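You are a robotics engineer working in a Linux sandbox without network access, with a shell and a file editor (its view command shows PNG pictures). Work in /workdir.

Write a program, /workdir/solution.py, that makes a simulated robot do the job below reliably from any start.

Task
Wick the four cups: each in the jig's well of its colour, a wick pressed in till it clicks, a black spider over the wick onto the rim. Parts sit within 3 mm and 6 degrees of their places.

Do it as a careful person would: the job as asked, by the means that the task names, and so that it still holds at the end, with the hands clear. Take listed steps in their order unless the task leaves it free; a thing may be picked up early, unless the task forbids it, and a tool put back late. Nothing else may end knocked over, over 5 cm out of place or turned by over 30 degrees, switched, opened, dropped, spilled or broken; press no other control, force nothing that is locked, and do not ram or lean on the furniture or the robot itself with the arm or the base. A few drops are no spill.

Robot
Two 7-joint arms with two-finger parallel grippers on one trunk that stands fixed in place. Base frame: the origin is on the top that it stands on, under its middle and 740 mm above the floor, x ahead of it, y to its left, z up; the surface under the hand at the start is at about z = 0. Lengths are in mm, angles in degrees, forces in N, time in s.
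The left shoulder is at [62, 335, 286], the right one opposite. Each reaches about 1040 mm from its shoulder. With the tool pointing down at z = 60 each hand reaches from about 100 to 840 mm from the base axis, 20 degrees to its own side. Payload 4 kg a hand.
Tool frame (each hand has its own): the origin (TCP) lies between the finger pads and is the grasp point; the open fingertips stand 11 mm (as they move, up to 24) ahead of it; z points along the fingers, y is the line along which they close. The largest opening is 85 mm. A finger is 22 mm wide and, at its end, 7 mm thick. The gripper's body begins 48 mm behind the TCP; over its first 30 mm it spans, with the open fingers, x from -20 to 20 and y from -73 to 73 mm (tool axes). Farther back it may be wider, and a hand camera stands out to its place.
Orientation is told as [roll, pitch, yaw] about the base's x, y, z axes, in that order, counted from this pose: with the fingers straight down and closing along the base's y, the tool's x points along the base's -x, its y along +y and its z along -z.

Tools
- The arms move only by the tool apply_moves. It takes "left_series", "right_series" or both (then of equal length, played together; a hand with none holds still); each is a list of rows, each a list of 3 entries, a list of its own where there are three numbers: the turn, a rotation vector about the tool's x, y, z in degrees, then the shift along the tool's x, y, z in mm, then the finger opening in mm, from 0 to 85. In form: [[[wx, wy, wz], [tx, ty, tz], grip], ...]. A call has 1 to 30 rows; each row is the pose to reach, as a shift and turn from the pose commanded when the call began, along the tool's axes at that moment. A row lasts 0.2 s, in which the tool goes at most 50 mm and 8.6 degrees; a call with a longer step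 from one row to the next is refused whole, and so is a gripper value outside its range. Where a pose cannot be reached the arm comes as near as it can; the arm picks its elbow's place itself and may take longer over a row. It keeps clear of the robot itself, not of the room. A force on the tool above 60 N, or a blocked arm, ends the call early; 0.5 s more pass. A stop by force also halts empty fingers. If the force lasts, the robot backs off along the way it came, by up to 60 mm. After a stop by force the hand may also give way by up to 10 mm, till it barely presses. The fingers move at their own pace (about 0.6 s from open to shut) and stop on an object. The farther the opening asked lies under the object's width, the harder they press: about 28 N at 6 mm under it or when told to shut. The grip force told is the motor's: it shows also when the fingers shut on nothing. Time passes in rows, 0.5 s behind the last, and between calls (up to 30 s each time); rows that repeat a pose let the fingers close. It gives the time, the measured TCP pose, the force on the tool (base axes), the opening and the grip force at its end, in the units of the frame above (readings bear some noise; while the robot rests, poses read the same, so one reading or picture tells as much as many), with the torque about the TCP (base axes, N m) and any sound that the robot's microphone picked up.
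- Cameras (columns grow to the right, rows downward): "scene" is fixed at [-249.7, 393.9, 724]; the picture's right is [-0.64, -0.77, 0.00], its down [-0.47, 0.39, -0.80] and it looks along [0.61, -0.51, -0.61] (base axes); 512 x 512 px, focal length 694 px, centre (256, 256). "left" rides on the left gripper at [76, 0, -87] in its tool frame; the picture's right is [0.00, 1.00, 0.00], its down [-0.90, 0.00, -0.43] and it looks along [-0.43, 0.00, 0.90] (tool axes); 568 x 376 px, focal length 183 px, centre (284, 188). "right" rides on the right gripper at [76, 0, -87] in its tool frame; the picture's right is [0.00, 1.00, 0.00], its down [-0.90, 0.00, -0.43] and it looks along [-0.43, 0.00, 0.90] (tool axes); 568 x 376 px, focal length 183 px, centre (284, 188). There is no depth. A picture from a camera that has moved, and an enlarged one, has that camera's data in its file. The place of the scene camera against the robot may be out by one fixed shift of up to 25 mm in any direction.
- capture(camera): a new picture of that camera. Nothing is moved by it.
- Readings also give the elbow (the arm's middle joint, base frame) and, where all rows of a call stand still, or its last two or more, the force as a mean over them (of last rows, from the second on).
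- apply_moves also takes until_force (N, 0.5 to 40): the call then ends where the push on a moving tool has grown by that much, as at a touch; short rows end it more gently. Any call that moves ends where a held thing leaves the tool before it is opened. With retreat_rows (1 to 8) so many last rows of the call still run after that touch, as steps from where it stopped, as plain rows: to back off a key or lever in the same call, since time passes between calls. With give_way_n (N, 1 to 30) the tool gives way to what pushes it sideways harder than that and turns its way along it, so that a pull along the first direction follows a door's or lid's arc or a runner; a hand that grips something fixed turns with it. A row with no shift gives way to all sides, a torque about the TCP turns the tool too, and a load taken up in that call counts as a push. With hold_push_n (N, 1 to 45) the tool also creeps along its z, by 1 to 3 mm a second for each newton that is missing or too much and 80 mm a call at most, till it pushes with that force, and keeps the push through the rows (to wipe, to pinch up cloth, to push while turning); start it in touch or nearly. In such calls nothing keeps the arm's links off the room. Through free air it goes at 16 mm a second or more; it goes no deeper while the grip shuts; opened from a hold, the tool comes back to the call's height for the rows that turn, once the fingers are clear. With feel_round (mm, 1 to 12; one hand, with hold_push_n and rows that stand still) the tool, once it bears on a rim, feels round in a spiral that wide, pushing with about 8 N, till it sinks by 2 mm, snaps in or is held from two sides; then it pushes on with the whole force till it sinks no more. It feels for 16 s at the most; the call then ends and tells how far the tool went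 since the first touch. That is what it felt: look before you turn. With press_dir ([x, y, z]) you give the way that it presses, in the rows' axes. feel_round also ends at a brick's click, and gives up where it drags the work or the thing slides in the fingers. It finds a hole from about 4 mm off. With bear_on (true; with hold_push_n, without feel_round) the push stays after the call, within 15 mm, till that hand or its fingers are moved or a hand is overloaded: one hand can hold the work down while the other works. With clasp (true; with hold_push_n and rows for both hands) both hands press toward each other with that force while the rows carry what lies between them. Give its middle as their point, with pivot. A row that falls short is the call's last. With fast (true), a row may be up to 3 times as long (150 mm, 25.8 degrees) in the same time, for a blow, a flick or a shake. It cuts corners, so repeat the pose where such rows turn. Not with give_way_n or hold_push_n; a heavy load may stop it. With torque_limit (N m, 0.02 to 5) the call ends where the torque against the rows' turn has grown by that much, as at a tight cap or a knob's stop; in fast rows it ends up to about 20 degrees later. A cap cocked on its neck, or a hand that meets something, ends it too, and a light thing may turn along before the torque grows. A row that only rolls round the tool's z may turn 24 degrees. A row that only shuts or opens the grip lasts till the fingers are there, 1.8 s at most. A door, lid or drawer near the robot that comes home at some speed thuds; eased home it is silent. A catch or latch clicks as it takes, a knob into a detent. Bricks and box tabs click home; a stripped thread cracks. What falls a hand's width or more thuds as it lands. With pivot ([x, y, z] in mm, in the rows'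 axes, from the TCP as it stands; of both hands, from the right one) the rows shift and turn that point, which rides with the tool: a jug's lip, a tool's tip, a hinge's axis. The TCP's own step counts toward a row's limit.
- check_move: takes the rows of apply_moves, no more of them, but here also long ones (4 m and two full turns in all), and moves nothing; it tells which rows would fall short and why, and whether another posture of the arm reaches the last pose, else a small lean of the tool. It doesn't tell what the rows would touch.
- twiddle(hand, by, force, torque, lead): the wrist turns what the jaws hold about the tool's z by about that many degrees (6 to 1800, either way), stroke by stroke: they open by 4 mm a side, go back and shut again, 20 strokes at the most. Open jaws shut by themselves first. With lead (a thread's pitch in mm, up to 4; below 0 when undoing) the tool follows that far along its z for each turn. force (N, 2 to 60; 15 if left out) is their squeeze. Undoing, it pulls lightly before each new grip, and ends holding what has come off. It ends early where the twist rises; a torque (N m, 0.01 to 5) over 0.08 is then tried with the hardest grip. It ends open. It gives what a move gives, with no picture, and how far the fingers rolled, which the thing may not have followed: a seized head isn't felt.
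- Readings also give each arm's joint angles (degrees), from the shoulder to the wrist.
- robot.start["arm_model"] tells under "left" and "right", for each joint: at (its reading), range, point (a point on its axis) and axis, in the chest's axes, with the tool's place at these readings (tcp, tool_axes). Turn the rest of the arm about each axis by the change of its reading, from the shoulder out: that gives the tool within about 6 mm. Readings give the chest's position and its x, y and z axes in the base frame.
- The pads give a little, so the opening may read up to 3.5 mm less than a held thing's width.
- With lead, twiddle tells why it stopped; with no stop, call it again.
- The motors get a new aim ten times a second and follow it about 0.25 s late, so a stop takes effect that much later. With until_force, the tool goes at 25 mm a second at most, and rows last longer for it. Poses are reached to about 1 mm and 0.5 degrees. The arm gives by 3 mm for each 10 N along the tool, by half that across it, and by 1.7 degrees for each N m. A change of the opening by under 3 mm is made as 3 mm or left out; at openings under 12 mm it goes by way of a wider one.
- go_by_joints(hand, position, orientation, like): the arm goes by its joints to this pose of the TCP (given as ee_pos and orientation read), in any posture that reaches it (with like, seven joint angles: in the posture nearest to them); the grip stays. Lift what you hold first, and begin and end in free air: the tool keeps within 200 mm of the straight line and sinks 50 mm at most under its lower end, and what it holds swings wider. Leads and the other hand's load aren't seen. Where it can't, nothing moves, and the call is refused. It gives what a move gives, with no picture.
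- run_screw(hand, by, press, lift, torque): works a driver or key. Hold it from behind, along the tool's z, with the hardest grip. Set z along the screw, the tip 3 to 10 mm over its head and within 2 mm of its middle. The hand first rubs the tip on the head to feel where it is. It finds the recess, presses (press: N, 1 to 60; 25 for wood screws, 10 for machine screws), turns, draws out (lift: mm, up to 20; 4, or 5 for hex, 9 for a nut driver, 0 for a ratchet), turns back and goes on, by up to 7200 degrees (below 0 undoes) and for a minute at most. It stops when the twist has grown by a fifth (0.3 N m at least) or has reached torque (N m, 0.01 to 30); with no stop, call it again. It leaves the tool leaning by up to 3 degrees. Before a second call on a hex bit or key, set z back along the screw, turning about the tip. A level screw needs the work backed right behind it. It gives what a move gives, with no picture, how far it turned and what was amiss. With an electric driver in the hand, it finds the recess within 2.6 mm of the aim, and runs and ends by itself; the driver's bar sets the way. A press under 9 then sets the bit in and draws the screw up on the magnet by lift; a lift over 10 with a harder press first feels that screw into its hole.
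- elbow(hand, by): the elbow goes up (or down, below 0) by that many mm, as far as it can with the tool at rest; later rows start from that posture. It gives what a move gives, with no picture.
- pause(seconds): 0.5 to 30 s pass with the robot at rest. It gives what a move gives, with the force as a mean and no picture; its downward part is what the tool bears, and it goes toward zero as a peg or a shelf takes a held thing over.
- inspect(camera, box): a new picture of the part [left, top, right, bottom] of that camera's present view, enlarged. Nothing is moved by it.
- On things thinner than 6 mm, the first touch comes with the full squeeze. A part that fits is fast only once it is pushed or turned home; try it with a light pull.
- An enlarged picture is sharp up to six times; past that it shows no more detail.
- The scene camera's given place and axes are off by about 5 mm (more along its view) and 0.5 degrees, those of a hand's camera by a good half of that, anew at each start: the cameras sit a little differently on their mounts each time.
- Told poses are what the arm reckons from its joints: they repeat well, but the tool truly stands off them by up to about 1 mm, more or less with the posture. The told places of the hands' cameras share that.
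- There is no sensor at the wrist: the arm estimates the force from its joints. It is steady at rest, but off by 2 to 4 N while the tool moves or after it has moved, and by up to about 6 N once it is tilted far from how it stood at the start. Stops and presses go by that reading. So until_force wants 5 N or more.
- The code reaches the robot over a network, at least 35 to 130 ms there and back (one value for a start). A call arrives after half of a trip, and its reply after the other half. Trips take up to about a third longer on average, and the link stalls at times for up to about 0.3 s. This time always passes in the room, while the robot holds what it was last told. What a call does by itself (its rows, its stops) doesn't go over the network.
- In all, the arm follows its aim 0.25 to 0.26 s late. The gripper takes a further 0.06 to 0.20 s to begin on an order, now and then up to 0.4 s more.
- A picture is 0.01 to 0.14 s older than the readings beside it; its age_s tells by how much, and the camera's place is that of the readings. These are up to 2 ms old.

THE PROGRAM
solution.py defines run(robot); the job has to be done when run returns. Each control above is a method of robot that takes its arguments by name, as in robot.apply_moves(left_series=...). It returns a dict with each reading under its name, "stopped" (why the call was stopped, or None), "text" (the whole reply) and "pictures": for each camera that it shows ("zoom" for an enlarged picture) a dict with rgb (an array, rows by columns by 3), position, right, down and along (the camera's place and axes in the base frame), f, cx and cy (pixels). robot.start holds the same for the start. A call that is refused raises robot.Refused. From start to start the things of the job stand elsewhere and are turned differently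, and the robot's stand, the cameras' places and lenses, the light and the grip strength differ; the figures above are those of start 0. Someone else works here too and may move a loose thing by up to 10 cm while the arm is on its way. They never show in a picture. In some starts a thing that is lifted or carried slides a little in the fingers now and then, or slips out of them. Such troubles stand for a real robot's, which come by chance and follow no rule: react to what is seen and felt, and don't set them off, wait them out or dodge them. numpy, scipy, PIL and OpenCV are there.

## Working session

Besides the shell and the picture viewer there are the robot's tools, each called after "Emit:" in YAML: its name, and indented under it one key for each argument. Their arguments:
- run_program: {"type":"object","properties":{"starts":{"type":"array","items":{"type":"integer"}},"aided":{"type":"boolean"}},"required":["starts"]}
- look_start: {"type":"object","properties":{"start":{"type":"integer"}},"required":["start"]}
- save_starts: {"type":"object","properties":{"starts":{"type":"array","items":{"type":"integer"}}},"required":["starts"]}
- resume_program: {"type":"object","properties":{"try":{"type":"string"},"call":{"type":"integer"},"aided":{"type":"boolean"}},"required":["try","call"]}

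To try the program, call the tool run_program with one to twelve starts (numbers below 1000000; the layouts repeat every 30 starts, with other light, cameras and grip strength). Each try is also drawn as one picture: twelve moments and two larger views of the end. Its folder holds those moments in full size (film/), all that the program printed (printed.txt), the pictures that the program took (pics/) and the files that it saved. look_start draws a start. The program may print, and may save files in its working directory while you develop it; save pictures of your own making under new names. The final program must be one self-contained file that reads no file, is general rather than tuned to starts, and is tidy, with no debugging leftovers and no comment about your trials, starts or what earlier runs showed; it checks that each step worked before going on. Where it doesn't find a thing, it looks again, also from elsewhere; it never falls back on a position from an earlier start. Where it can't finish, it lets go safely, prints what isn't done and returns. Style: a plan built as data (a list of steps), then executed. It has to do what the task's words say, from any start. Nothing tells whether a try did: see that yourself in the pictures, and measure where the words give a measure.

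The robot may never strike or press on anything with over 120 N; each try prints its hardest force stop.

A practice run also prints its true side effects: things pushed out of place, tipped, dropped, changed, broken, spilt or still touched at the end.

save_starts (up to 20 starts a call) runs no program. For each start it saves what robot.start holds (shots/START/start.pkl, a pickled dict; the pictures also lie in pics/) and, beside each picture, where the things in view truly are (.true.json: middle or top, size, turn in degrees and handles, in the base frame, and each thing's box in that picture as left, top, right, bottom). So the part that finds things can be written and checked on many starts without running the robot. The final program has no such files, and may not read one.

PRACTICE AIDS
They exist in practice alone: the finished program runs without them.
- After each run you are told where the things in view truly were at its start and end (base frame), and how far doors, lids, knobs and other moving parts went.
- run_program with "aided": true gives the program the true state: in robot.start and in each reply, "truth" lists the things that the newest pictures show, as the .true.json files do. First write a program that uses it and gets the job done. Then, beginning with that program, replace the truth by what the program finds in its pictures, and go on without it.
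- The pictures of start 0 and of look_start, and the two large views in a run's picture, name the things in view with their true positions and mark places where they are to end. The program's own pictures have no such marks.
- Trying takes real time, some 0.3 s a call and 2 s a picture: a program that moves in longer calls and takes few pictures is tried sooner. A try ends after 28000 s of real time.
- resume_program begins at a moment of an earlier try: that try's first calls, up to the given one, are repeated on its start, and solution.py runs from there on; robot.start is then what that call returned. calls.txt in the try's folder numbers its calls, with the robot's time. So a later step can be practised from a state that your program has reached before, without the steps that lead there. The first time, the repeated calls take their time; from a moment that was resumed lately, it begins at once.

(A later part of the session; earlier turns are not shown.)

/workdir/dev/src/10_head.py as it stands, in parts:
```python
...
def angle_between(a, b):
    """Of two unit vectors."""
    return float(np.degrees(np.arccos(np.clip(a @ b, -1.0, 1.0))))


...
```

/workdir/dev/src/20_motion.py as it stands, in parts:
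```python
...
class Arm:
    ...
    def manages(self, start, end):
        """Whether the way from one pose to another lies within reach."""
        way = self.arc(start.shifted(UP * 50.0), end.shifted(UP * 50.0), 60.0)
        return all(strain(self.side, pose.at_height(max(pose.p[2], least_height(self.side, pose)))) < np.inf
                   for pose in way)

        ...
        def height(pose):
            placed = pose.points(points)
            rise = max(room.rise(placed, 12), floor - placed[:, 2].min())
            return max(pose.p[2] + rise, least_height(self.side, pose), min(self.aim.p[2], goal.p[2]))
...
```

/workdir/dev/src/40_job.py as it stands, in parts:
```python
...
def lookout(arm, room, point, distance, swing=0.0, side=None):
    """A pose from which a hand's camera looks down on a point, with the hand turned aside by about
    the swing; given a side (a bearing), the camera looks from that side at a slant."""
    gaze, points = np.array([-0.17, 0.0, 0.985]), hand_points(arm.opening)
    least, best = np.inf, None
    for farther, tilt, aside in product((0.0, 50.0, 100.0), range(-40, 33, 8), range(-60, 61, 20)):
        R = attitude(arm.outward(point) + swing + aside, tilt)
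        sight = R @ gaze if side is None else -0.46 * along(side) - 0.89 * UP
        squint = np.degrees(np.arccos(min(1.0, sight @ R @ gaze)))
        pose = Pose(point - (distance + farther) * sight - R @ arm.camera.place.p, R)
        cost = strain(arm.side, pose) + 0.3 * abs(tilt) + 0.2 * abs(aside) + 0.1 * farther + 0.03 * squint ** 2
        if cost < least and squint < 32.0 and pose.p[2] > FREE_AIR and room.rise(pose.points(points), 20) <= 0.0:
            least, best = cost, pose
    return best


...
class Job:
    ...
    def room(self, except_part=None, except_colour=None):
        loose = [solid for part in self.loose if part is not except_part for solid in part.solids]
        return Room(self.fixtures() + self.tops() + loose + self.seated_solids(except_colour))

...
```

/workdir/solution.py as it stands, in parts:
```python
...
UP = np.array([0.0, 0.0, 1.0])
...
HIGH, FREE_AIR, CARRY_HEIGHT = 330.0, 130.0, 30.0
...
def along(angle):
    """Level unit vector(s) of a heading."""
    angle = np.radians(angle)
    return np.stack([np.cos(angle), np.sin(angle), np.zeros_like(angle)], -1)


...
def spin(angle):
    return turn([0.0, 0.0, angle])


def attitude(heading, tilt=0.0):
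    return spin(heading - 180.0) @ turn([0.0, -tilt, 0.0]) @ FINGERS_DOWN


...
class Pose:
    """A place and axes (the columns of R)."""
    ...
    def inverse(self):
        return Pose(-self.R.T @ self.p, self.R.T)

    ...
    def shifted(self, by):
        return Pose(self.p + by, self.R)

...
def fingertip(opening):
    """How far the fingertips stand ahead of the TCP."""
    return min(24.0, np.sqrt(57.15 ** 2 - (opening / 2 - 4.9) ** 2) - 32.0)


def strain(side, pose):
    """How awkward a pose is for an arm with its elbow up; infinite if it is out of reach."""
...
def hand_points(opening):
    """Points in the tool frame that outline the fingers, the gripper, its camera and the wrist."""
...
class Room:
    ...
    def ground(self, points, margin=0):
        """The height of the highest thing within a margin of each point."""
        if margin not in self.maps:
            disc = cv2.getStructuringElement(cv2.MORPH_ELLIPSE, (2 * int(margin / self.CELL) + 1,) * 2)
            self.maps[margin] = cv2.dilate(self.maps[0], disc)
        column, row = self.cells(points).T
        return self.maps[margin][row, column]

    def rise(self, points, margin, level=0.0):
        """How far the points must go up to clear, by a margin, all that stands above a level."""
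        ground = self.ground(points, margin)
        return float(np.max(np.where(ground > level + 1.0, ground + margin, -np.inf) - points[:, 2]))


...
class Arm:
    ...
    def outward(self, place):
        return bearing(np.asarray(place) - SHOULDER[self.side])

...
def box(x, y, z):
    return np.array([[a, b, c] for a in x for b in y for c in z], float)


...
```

```bash
cd /workdir && ls runs | tail -80 | tr '\n' ' '; du -sh runs; df -h . | tail -1; diff dev/src_v1/20_motion.py dev/src/20_motion.py | head -150
```

```text
003_start1 004_start1 005_start25 006_start1 007_start2 008_start0 008_start10 008_start13 008_start16 008_start17 008_start20 008_start23 008_start25 008_start26 008_start29 008_start3 008_start7 009_start2 010_start0 010_start16 010_start23 010_start25 010_start3 010_start7 011_start3 012_start101 012_start104 012_start105 012_start106 012_start108 012_start109 012_start111 012_start17 012_start20 012_start26 012_start29 012_start3 013_start0 013_start11 013_start2 013_start20 013_start23 013_start8 014_start1 014_start12 014_start22 014_start27 014_start5 014_start9 015_start0 016_start2 017_start8 018_start11 019_start20 020_start23 021_start5 022_start9 023_start22 024_start27 025_start1 026_start0 027_start2 028_start8 029_start11 030_start20 031_start23 032_start5 033_start22 034_start27 035_start9 3.6G	runs
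/dev/vda        252G  5.2G   76G   7% /
7a8,18
> def to_wrist(side, pose):
>     return pose.p - WRIST * pose.R[:, 2] - SHOULDER[side]
> 
> 
> def least_height(side, pose):
>     """How high the tool has to be for the wrist to keep its distance from the shoulder."""
>     x, y, z = to_wrist(side, pose)
>     lack = 264.0 ** 2 - x ** 2 - y ** 2
>     return pose.p[2] - z + np.sqrt(lack) if lack > 0 else -np.inf
> 
> 
10,12c21,23
<     span = pose.p - WRIST * pose.R[:, 2] - SHOULDER[side]
<     reach = np.linalg.norm(span)
<     if not 258.0 < reach < 715.0:
---
>     span = to_wrist(side, pose)
>     reach, radius = np.linalg.norm(span), np.hypot(span[0], span[1])
>     if np.hypot(radius, max(span[2], 0.0)) < 258.0 or reach > 715.0:
25,26c36,37
<     return (max(0.0, 270.0 - reach) + max(0.0, 22.0 - bend) + max(0.0, bend - 100.0)
<             + (twist / 30.0) ** 2 + (roll / 50.0) ** 2)
---
>     excesses = (270.0 - reach, 0.2 * (200.0 - radius), 22.0 - bend, bend - 100.0)
>     return sum(max(0.0, excess) for excess in excesses) + (twist / 30.0) ** 2 + (roll / 50.0) ** 2
34a46,49
> def disc(radius):
>     return cv2.getStructuringElement(cv2.MORPH_ELLIPSE, (2 * int(radius) + 1,) * 2)
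> 
> 
49c64
<     """A map of how high things stand on the table, drawn from their convex solids."""
---
>     """A map of how high things stand on the table, drawn from convex solids and the floors of hollows."""
52c67
<     def __init__(self, solids):
---
>     def __init__(self, solids, hollows=()):
54c69
<         for solid in sorted(solids, key=lambda solid: solid[:, 2].max()):
---
>         for solid in sorted(solids, key=lambda solid: solid[:, 2].max()) + list(hollows):
58c73
<         return np.clip(np.rint((points[:, :2] - self.CORNER) / self.CELL), 0, self.SIZE - 1).astype(np.int32)
---
>         return np.clip(np.rint((points[..., :2] - self.CORNER) / self.CELL), 0, self.SIZE - 1).astype(np.int32)
61c76
<         """The height of the highest thing within a margin of each point."""
---
>         """The height of the highest thing within a margin of each point; for a margin below 0, of the lowest."""
63,66c78,81
<             disc = cv2.getStructuringElement(cv2.MORPH_ELLIPSE, (2 * int(margin / self.CELL) + 1,) * 2)
<             self.maps[margin] = cv2.dilate(self.maps[0], disc)
<         column, row = self.cells(points).T
<         return self.maps[margin][row, column]
---
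>             spread = cv2.dilate if margin > 0 else cv2.erode
>             self.maps[margin] = spread(self.maps[0], disc(abs(margin) / self.CELL))
>         cells = self.cells(points)
>         return self.maps[margin][cells[..., 1], cells[..., 0]]
71c86
<         return float(np.max(np.where(ground > level + 1.0, ground + margin, -np.inf) - points[:, 2]))
---
>         return float(np.max(np.where(ground > level, ground + margin, -np.inf) - points[:, 2]))
164c179
<         span = pose.p - WRIST * pose.R[:, 2] - SHOULDER[self.side]
---
>         span = to_wrist(self.side, pose)
187,188c202,209
<     def travel(self, goal, room, load=None):
<         """Go to a pose over whatever stands in the way; a load is carried slowly and low."""
---
>     def manages(self, start, end):
>         """Whether the way from one pose to another lies within reach."""
>         way = self.arc(start.shifted(UP * 50.0), end.shifted(UP * 50.0), 60.0)
>         return all(strain(self.side, pose.at_height(max(pose.p[2], least_height(self.side, pose)))) < np.inf
>                    for pose in way)
> 
>     def travel(self, goal, room):
>         """Go to a pose over whatever stands in the way; a held part is carried slowly and low."""
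190,191c211,217
<         if load is not None:
<             points, floor, step = np.vstack([points, load]), CARRY_HEIGHT, 16.0
---
>         if self.holds:
>             points, floor, step = np.vstack([points, self.holds.corners]), CARRY_HEIGHT, 16.0
> 
>         def height(pose):
>             placed = pose.points(points)
>             rise = max(room.rise(placed, 12), floor - placed[:, 2].min())
>             return max(pose.p[2] + rise, least_height(self.side, pose), min(self.aim.p[2], goal.p[2]))
193,195c219
<         rises = [max(room.rise(pose.points(points), 12), floor - pose.points(points)[:, 2].min()) for pose in way]
<         needed = np.array([pose.p[2] for pose in way]) + rises
<         needed = np.maximum(np.where(needed > 2 * HIGH, 0.0, needed), min(self.aim.p[2], goal.p[2]))
---
>         needed = np.array([height(pose) for pose in way])
201a226
>         self.keep_elbow_up()
203,204d227
<         if load is None:
<             self.keep_elbow_up()
207,208c230
<         span = self.pose.p - WRIST * self.pose.R[:, 2] - SHOULDER[self.side]
<         aside = np.cross(along(bearing(span)), self.elbow - SHOULDER[self.side])[2]
---
>         aside = np.cross(along(bearing(to_wrist(self.side, self.pose))), self.elbow - SHOULDER[self.side])[2]
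212,213d233
< 
< 
```

```bash
cd /workdir && cat dev/src_v1/*.py > solution.py && git status 2>/dev/null | head -1; mv dev/src/40_job.py dev/old_job.py
cat > dev/src/40_poses.py <<'EOF'


# ---------------------------------------------------------------- choosing poses

@dataclass
class Move:
    """An arm's way to take a part and to bring it into a target pose; held is its pose in the tool frame."""
    arm: Arm
    opening: float
    held: Pose
    target: Pose = None


def way_up(pose):
    """The steepest way off a part that stays between the fingers, for each millimetre of height."""
    direction = UP - pose.R[:, 1] * pose.R[2, 1]
    return direction / direction[2]


def slant_cost(slant):
    return 0.15 * slant + 0.006 * slant ** 2


def awkwardness(side, pose, opening, room):
    """The cost of bringing a hand down to a pose; infinite if it cannot be done."""
    cost = strain(side, pose)
    if cost == np.inf:
        return cost
    points = hand_points(opening)
    placed = pose.points(points)
    body, level = placed[points[:, 2] < -30.0], placed[:, 2].min() - 1.0
    if np.min(body[:, 2] - room.ground(body)) < 8.0:
        return np.inf
    crowding = next((penalty for margin, penalty in ((14, 0.0), (8, 5.0), (4, 14.0), (2, 35.0))
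                     if room.rise(placed, margin, level) <= 0.0), np.inf)
    return (cost + crowding + 0.3 * strain(side, pose.shifted(UP * 70.0))
            + slant_cost(angle_between(pose.R[:, 2], -UP)) + 40.0 * abs(pose.R[2, 1]))


def hold(part, finger_height, R, opening, room):
    """The tool's pose on a part, with its axes R told in the part's frame and the fingertips off the ground."""
    kind, tip = part.kind, fingertip(part.kind.width)
    pinch = finger_height - kind.finger_depth * R[2, 2] + 11.0 * abs(R[2, 0])
    pose = part.pose @ Pose(UP * pinch - R[:, 2] * (tip - kind.finger_depth), R)
    across = np.outer((-1, 1), (kind.width / 2, opening / 2, opening / 2 + 7.0)).ravel()
    ends = pose.points(box((-11.0, 0.0, 11.0), across, (tip,)))
    return pose.shifted(way_up(pose) * max(0.0, np.max(room.ground(ends, 2) + 1.5 - ends[:, 2])))


def ways_to_take(arm, part, room):
    """The ways in which an arm can grip a part, each with its cost, the cheapest first."""
    kind, shaft, corners, ways = part.kind, part.shaft, part.corners, []
    tilts = range(-16, 37, 4) if part.pose.lean < 20.0 else range(-104, 105, 8)
    for tilt, heading in product(tilts, range(0, 360, 15)):
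        R = attitude(heading, tilt)
        _, roll, down = (part.pose.R @ R)[2]
        if abs(roll) > 0.65 or down > -0.4:
            continue
        for (rank, finger_height), (narrow, opening) in product(enumerate(kind.finger_heights),
                                                                enumerate(kind.openings)):
            pose = hold(part, finger_height, R, opening, room)
            x, _, z = pose.inverse().points(shaft).T
            on_pads = np.sum((np.abs(x) < 11.0) & (z < fingertip(kind.width) - 2.5))
            if on_pads < 5 or pose.inverse().points(corners)[:, 2].min() < -44.0:
                continue
            cost = (awkwardness(arm.side, pose, opening, room) + 6.0 * rank + 12.0 * narrow
                    + 2.0 * max(0, 14 - on_pads) + 0.3 * max(0, -16 - tilt))
            if cost < np.inf:
                ways.append((cost, Move(arm, opening, pose.inverse() @ part.pose)))
    return sorted(ways, key=lambda way: way[0])


def plan_move(part, ways, targets, room):
    """The least awkward of the ways to hold a part, completed with one of the targets; None if none will do.

    Ways and targets come with their costs, the cheapest first. A part may be turned about the vertical
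    on any target but a seat, which allows only the turns that leave it looking the same.
    """
    least, best = np.inf, None
    for (taking, move), (extra, target, turns) in product(ways, targets):
        tool = move.held.inverse()
        if taking + extra + slant_cost(angle_between((target @ tool).R[:, 2], -UP)) >= least:
            continue
        for angle in turns:
            turned = Pose(target.p, spin(angle) @ target.R)
            cost = taking + extra + awkwardness(move.arm.side, turned @ tool, move.opening, room)
            if cost < least and move.arm.manages(part.pose @ tool, turned @ tool):
                least, best = cost, replace(move, target=turned)
    return best


def lookout(arm, room, point, distance, swing=0.0, side=None):
    """A pose from which a hand's camera looks down on a point, with the hand turned aside by about
    the swing; given a side (a bearing), the camera looks from that side at a slant."""
    gaze, points = np.array([-0.17, 0.0, 0.985]), hand_points(arm.opening)
    least, best = np.inf, None
    for farther, tilt, aside in product((0.0, 50.0, 100.0), range(-40, 33, 8), range(-80, 81, 16)):
        R = attitude(arm.outward(point) + aside, tilt)
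        sight = R @ gaze if side is None else -0.46 * along(side) - 0.89 * UP
        squint = angle_between(sight, R @ gaze)
        pose = Pose(point - (distance + farther) * sight - R @ arm.camera.place.p, R)
        cost = (strain(arm.side, pose) + 0.3 * abs(tilt) + 0.2 * abs(aside - swing) + 0.1 * farther
                + 0.03 * squint ** 2)
        if cost < least and squint < 32.0 and pose.p[2] > FREE_AIR and room.rise(pose.points(points), 20) <= 0.0:
            least, best = cost, pose
    return best
EOF
grep -n "opening\|shape_in_well" dev/src/35_things.py
```

```text
36:    shape_in_well: Shape
46:    opening: float
60:    width=52.0, shaft=(4.0, 56.0), opening=66.0, squeeze=46.0, finger_heights=(34.0, 18.0, 42.0), finger_depth=10.0,
71:    width=3.0, shaft=(10.0, 88.0), opening=24.0, squeeze=0.0, finger_heights=(64.0, 26.0, 45.0, 10.0, 74.0),
87:    width=15.4, shaft=(10.0, 24.0), opening=30.0, squeeze=8.0, finger_heights=(12.0,), finger_depth=4.0,
```

```bash
cd /workdir && grep -n "spider\|in hand\|lower\|aim_at" runs/012_start104/dev.log | tail -50; grep -c . runs/012_start104/dev.log; cat runs/012_start104/printed.txt | head -30
```

```text
66: 371.5 p354 in hand shift [-0.5 -0.5 -0.8] turn [-0.1  0.3  0. ]
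67: 372.7 p356 aim_at [233.1  -8.4  19. ] yaw-0.1
69: 380.8 p362 lower above 1.1 F[-0.9  1.6 -0.5]
77: 415.2 p397 in hand shift [ 0.1 -0.8 -1.4] turn [0.  0.  0.1]
78: 416.4 p399 aim_at [232.9 -85.8  19. ] yaw-0.1
80: 424.4 p405 lower above 1.3 F[ 0.6  0.5 -0.1]
88: 458.8 p441 in hand shift [ 0.3 -0.4 -0.9] turn [ 0.1 -0.3  0.1]
89: 460.0 p443 aim_at [ 233.  -165.1   19. ] yaw-0.1
91: 468.0 p449 lower above 1.3 F[-1.1  1.4  1.1]
94: 482.0 p466 scan [ 242. -335.] (False, 0.0) [ spider@[ 236.6 -416.9    7.7] yaw116 lean0.0 s0.79,  spider@[ 328.5 -423.     8.4] yaw116 lean0.0 s0.78,  spider@[ 333.7 -341.2   10.2] yaw116 lean0.0 s0.75,  spider@[ 242.2 -335.1    9.3] yaw116 lean0.0 s0.71]
96: 485.7 p470 measure  spider@[ 242.4 -335.1    8.4] yaw116 lean0.1 s0.71
97: 493.8 p478 measure  spider@[ 242.5 -335.3    7.9] yaw117 lean0.1 s0.71
99: 511.1 p489 in hand shift [-0.2 -0.7 -0.2] turn [ 0.2 -0.6  0.8]
100: 512.2 p491 aim_at [232.2  70.   67. ] yaw-0.1
101: 517.5 p494 lower above 0.4 F[0.4 0.8 2.3]
102: 521.0 p498 sits_right the spider for the pink well  spider@[232.5  69.2  66.8] yaw1 lean0.9 s0.86 seat [233.   67.6  67. ] yaw-0.1
103: 530.3 p507 scan [ 334. -341.] (False, 0.0) [ spider@[ 328.2 -422.9    7.9] yaw116 lean0.0 s0.79,  spider@[ 236.8 -416.6    8.9] yaw116 lean0.0 s0.75,  spider@[ 333.9 -341.1    9.7] yaw116 lean0.0 s0.70]
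105: 534.2 p511 measure  spider@[ 334.3 -341.2    8.6] yaw116 lean0.3 s0.70
106: 542.2 p519 measure  spider@[ 334.5 -340.9    8.1] yaw116 lean0.3 s0.70
108: 556.1 p529 in hand shift [ 0.2 -0.1 -1.8] turn [ 0.7 -0.1 -7.8]
109: 557.3 p531 aim_at [233.8  -8.2  67. ] yaw-0.1
110: 565.0 p537 lower above 0.2 F[-0.2 -0.2  1.8]
111: 568.3 p541 sits_right the spider for the teal well  spider@[233.9  -9.   67.4] yaw-0 lean0.6 s0.73 seat [232.8 -10.4  67. ] yaw-0.1
112: 576.8 p548 scan [ 237. -417.] (False, 0.0) [ spider@[ 328.3 -422.9   10.1] yaw116 lean0.0 s0.71,  spider@[ 236.8 -416.7    9.2] yaw116 lean0.0 s0.70]
114: 580.6 p552 measure  spider@[ 237.4 -416.9    8.3] yaw116 lean0.5 s0.70
115: 588.6 p560 measure  spider@[ 237.3 -417.     7.8] yaw116 lean0.3 s0.70
117: 602.9 p570 in hand shift [ 1.  -0.7  0.1] turn [-0.3  0.1 -0.4]
118: 604.1 p572 aim_at [232.2 -84.8  67. ] yaw-0.1
119: 611.7 p578 lower above 0.1 F[-0.7  1.4  1.1]
120: 615.1 p582 sits_right the spider for the orange well None seat [232.7 -88.4  67. ] yaw-0.1
121: 618.6 p586 sits_right the spider for the orange well None seat [232.7 -88.4  67. ] yaw-0.1
122: 623.2 p589 sits_right the spider for the orange well None seat [232.7 -88.4  67. ] yaw-0.1
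124: 630.9 p597 scan [233. -88.] (True, 0.0) [ spider@[233.1 -85.5  68.3] yaw-8 lean2.2 s0.69,  spider@[ 328.3 -422.9   10.1] yaw116 lean0.0 s0.71]
126: 634.1 p601 measure  spider@[232.7 -85.8  66.9] yaw-8 lean0.1 s0.69
127: 642.1 p609 measure  spider@[232.5 -85.9  66.3] yaw-8 lean0.6 s0.69
129: 652.2 p619 in hand shift [-0.3 -0.7 -0.3] turn [-0.4  0.4  0.4]
130: 653.4 p621 aim_at [232.5 -84.9  67. ] yaw-0.1
131: 661.0 p627 lower above -0.3 F[-0.3  1.2  1.6]
132: 664.3 p631 sits_right the spider for the orange well  spider@[232.7 -85.3  66.8] yaw1 lean0.3 s0.77 seat [232.7 -88.4  67. ] yaw-0.1
133: 670.4 p636 scan [ 328. -423.] (False, 0.0) [ spider@[ 328.7 -423.1    9.6] yaw116 lean0.0 s0.71]
135: 674.2 p640 measure  spider@[ 329.1 -422.7    8.3] yaw116 lean0.5 s0.71
136: 682.4 p648 measure  spider@[ 329.4 -422.7    8.2] yaw116 lean0.3 s0.71
138: 694.7 p658 in hand shift [ 0.1 -0.4  0.5] turn [-1.1  0.5 -0.2]
139: 695.9 p660 aim_at [ 233.1 -164.6   67. ] yaw-0.1
140: 703.7 p666 lower above -0.1 F[-0.7 -0.7  2.6]
141: 707.1 p670 sits_right the spider for the purple well  spider@[ 233.9 -164.3   67.8] yaw-0 lean0.1 s0.76 seat [ 232.6 -166.4   67. ] yaw-0.1
142: 712.9 p674 sits_right the spider for the pink well  spider@[232.8  67.8  68.4] yaw1 lean1.0 s0.78 seat [233.   67.6  67. ] yaw-0.1
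143: 715.4 p677 sits_right the spider for the teal well  spider@[233.9 -11.7  68.6] yaw-0 lean1.2 s0.77 seat [232.8 -10.4  67. ] yaw-0.1
144: 722.2 p681 sits_right the spider for the orange well  spider@[233.  -84.9  68.6] yaw0 lean0.4 s0.79 seat [232.7 -88.4  67. ] yaw-0.1
145: 724.6 p684 sits_right the spider for the purple well  spider@[ 233.5 -164.1   68.8] yaw-0 lean0.1 s0.78 seat [ 232.6 -166.4   67. ] yaw-0.1
147
With the cup for the purple well: the left hand: stopped in row 9 (left hand): the held thing left the tool; the commanded pose is now the measured one.
With the spider for the orange well: the spider does not sit right.
```

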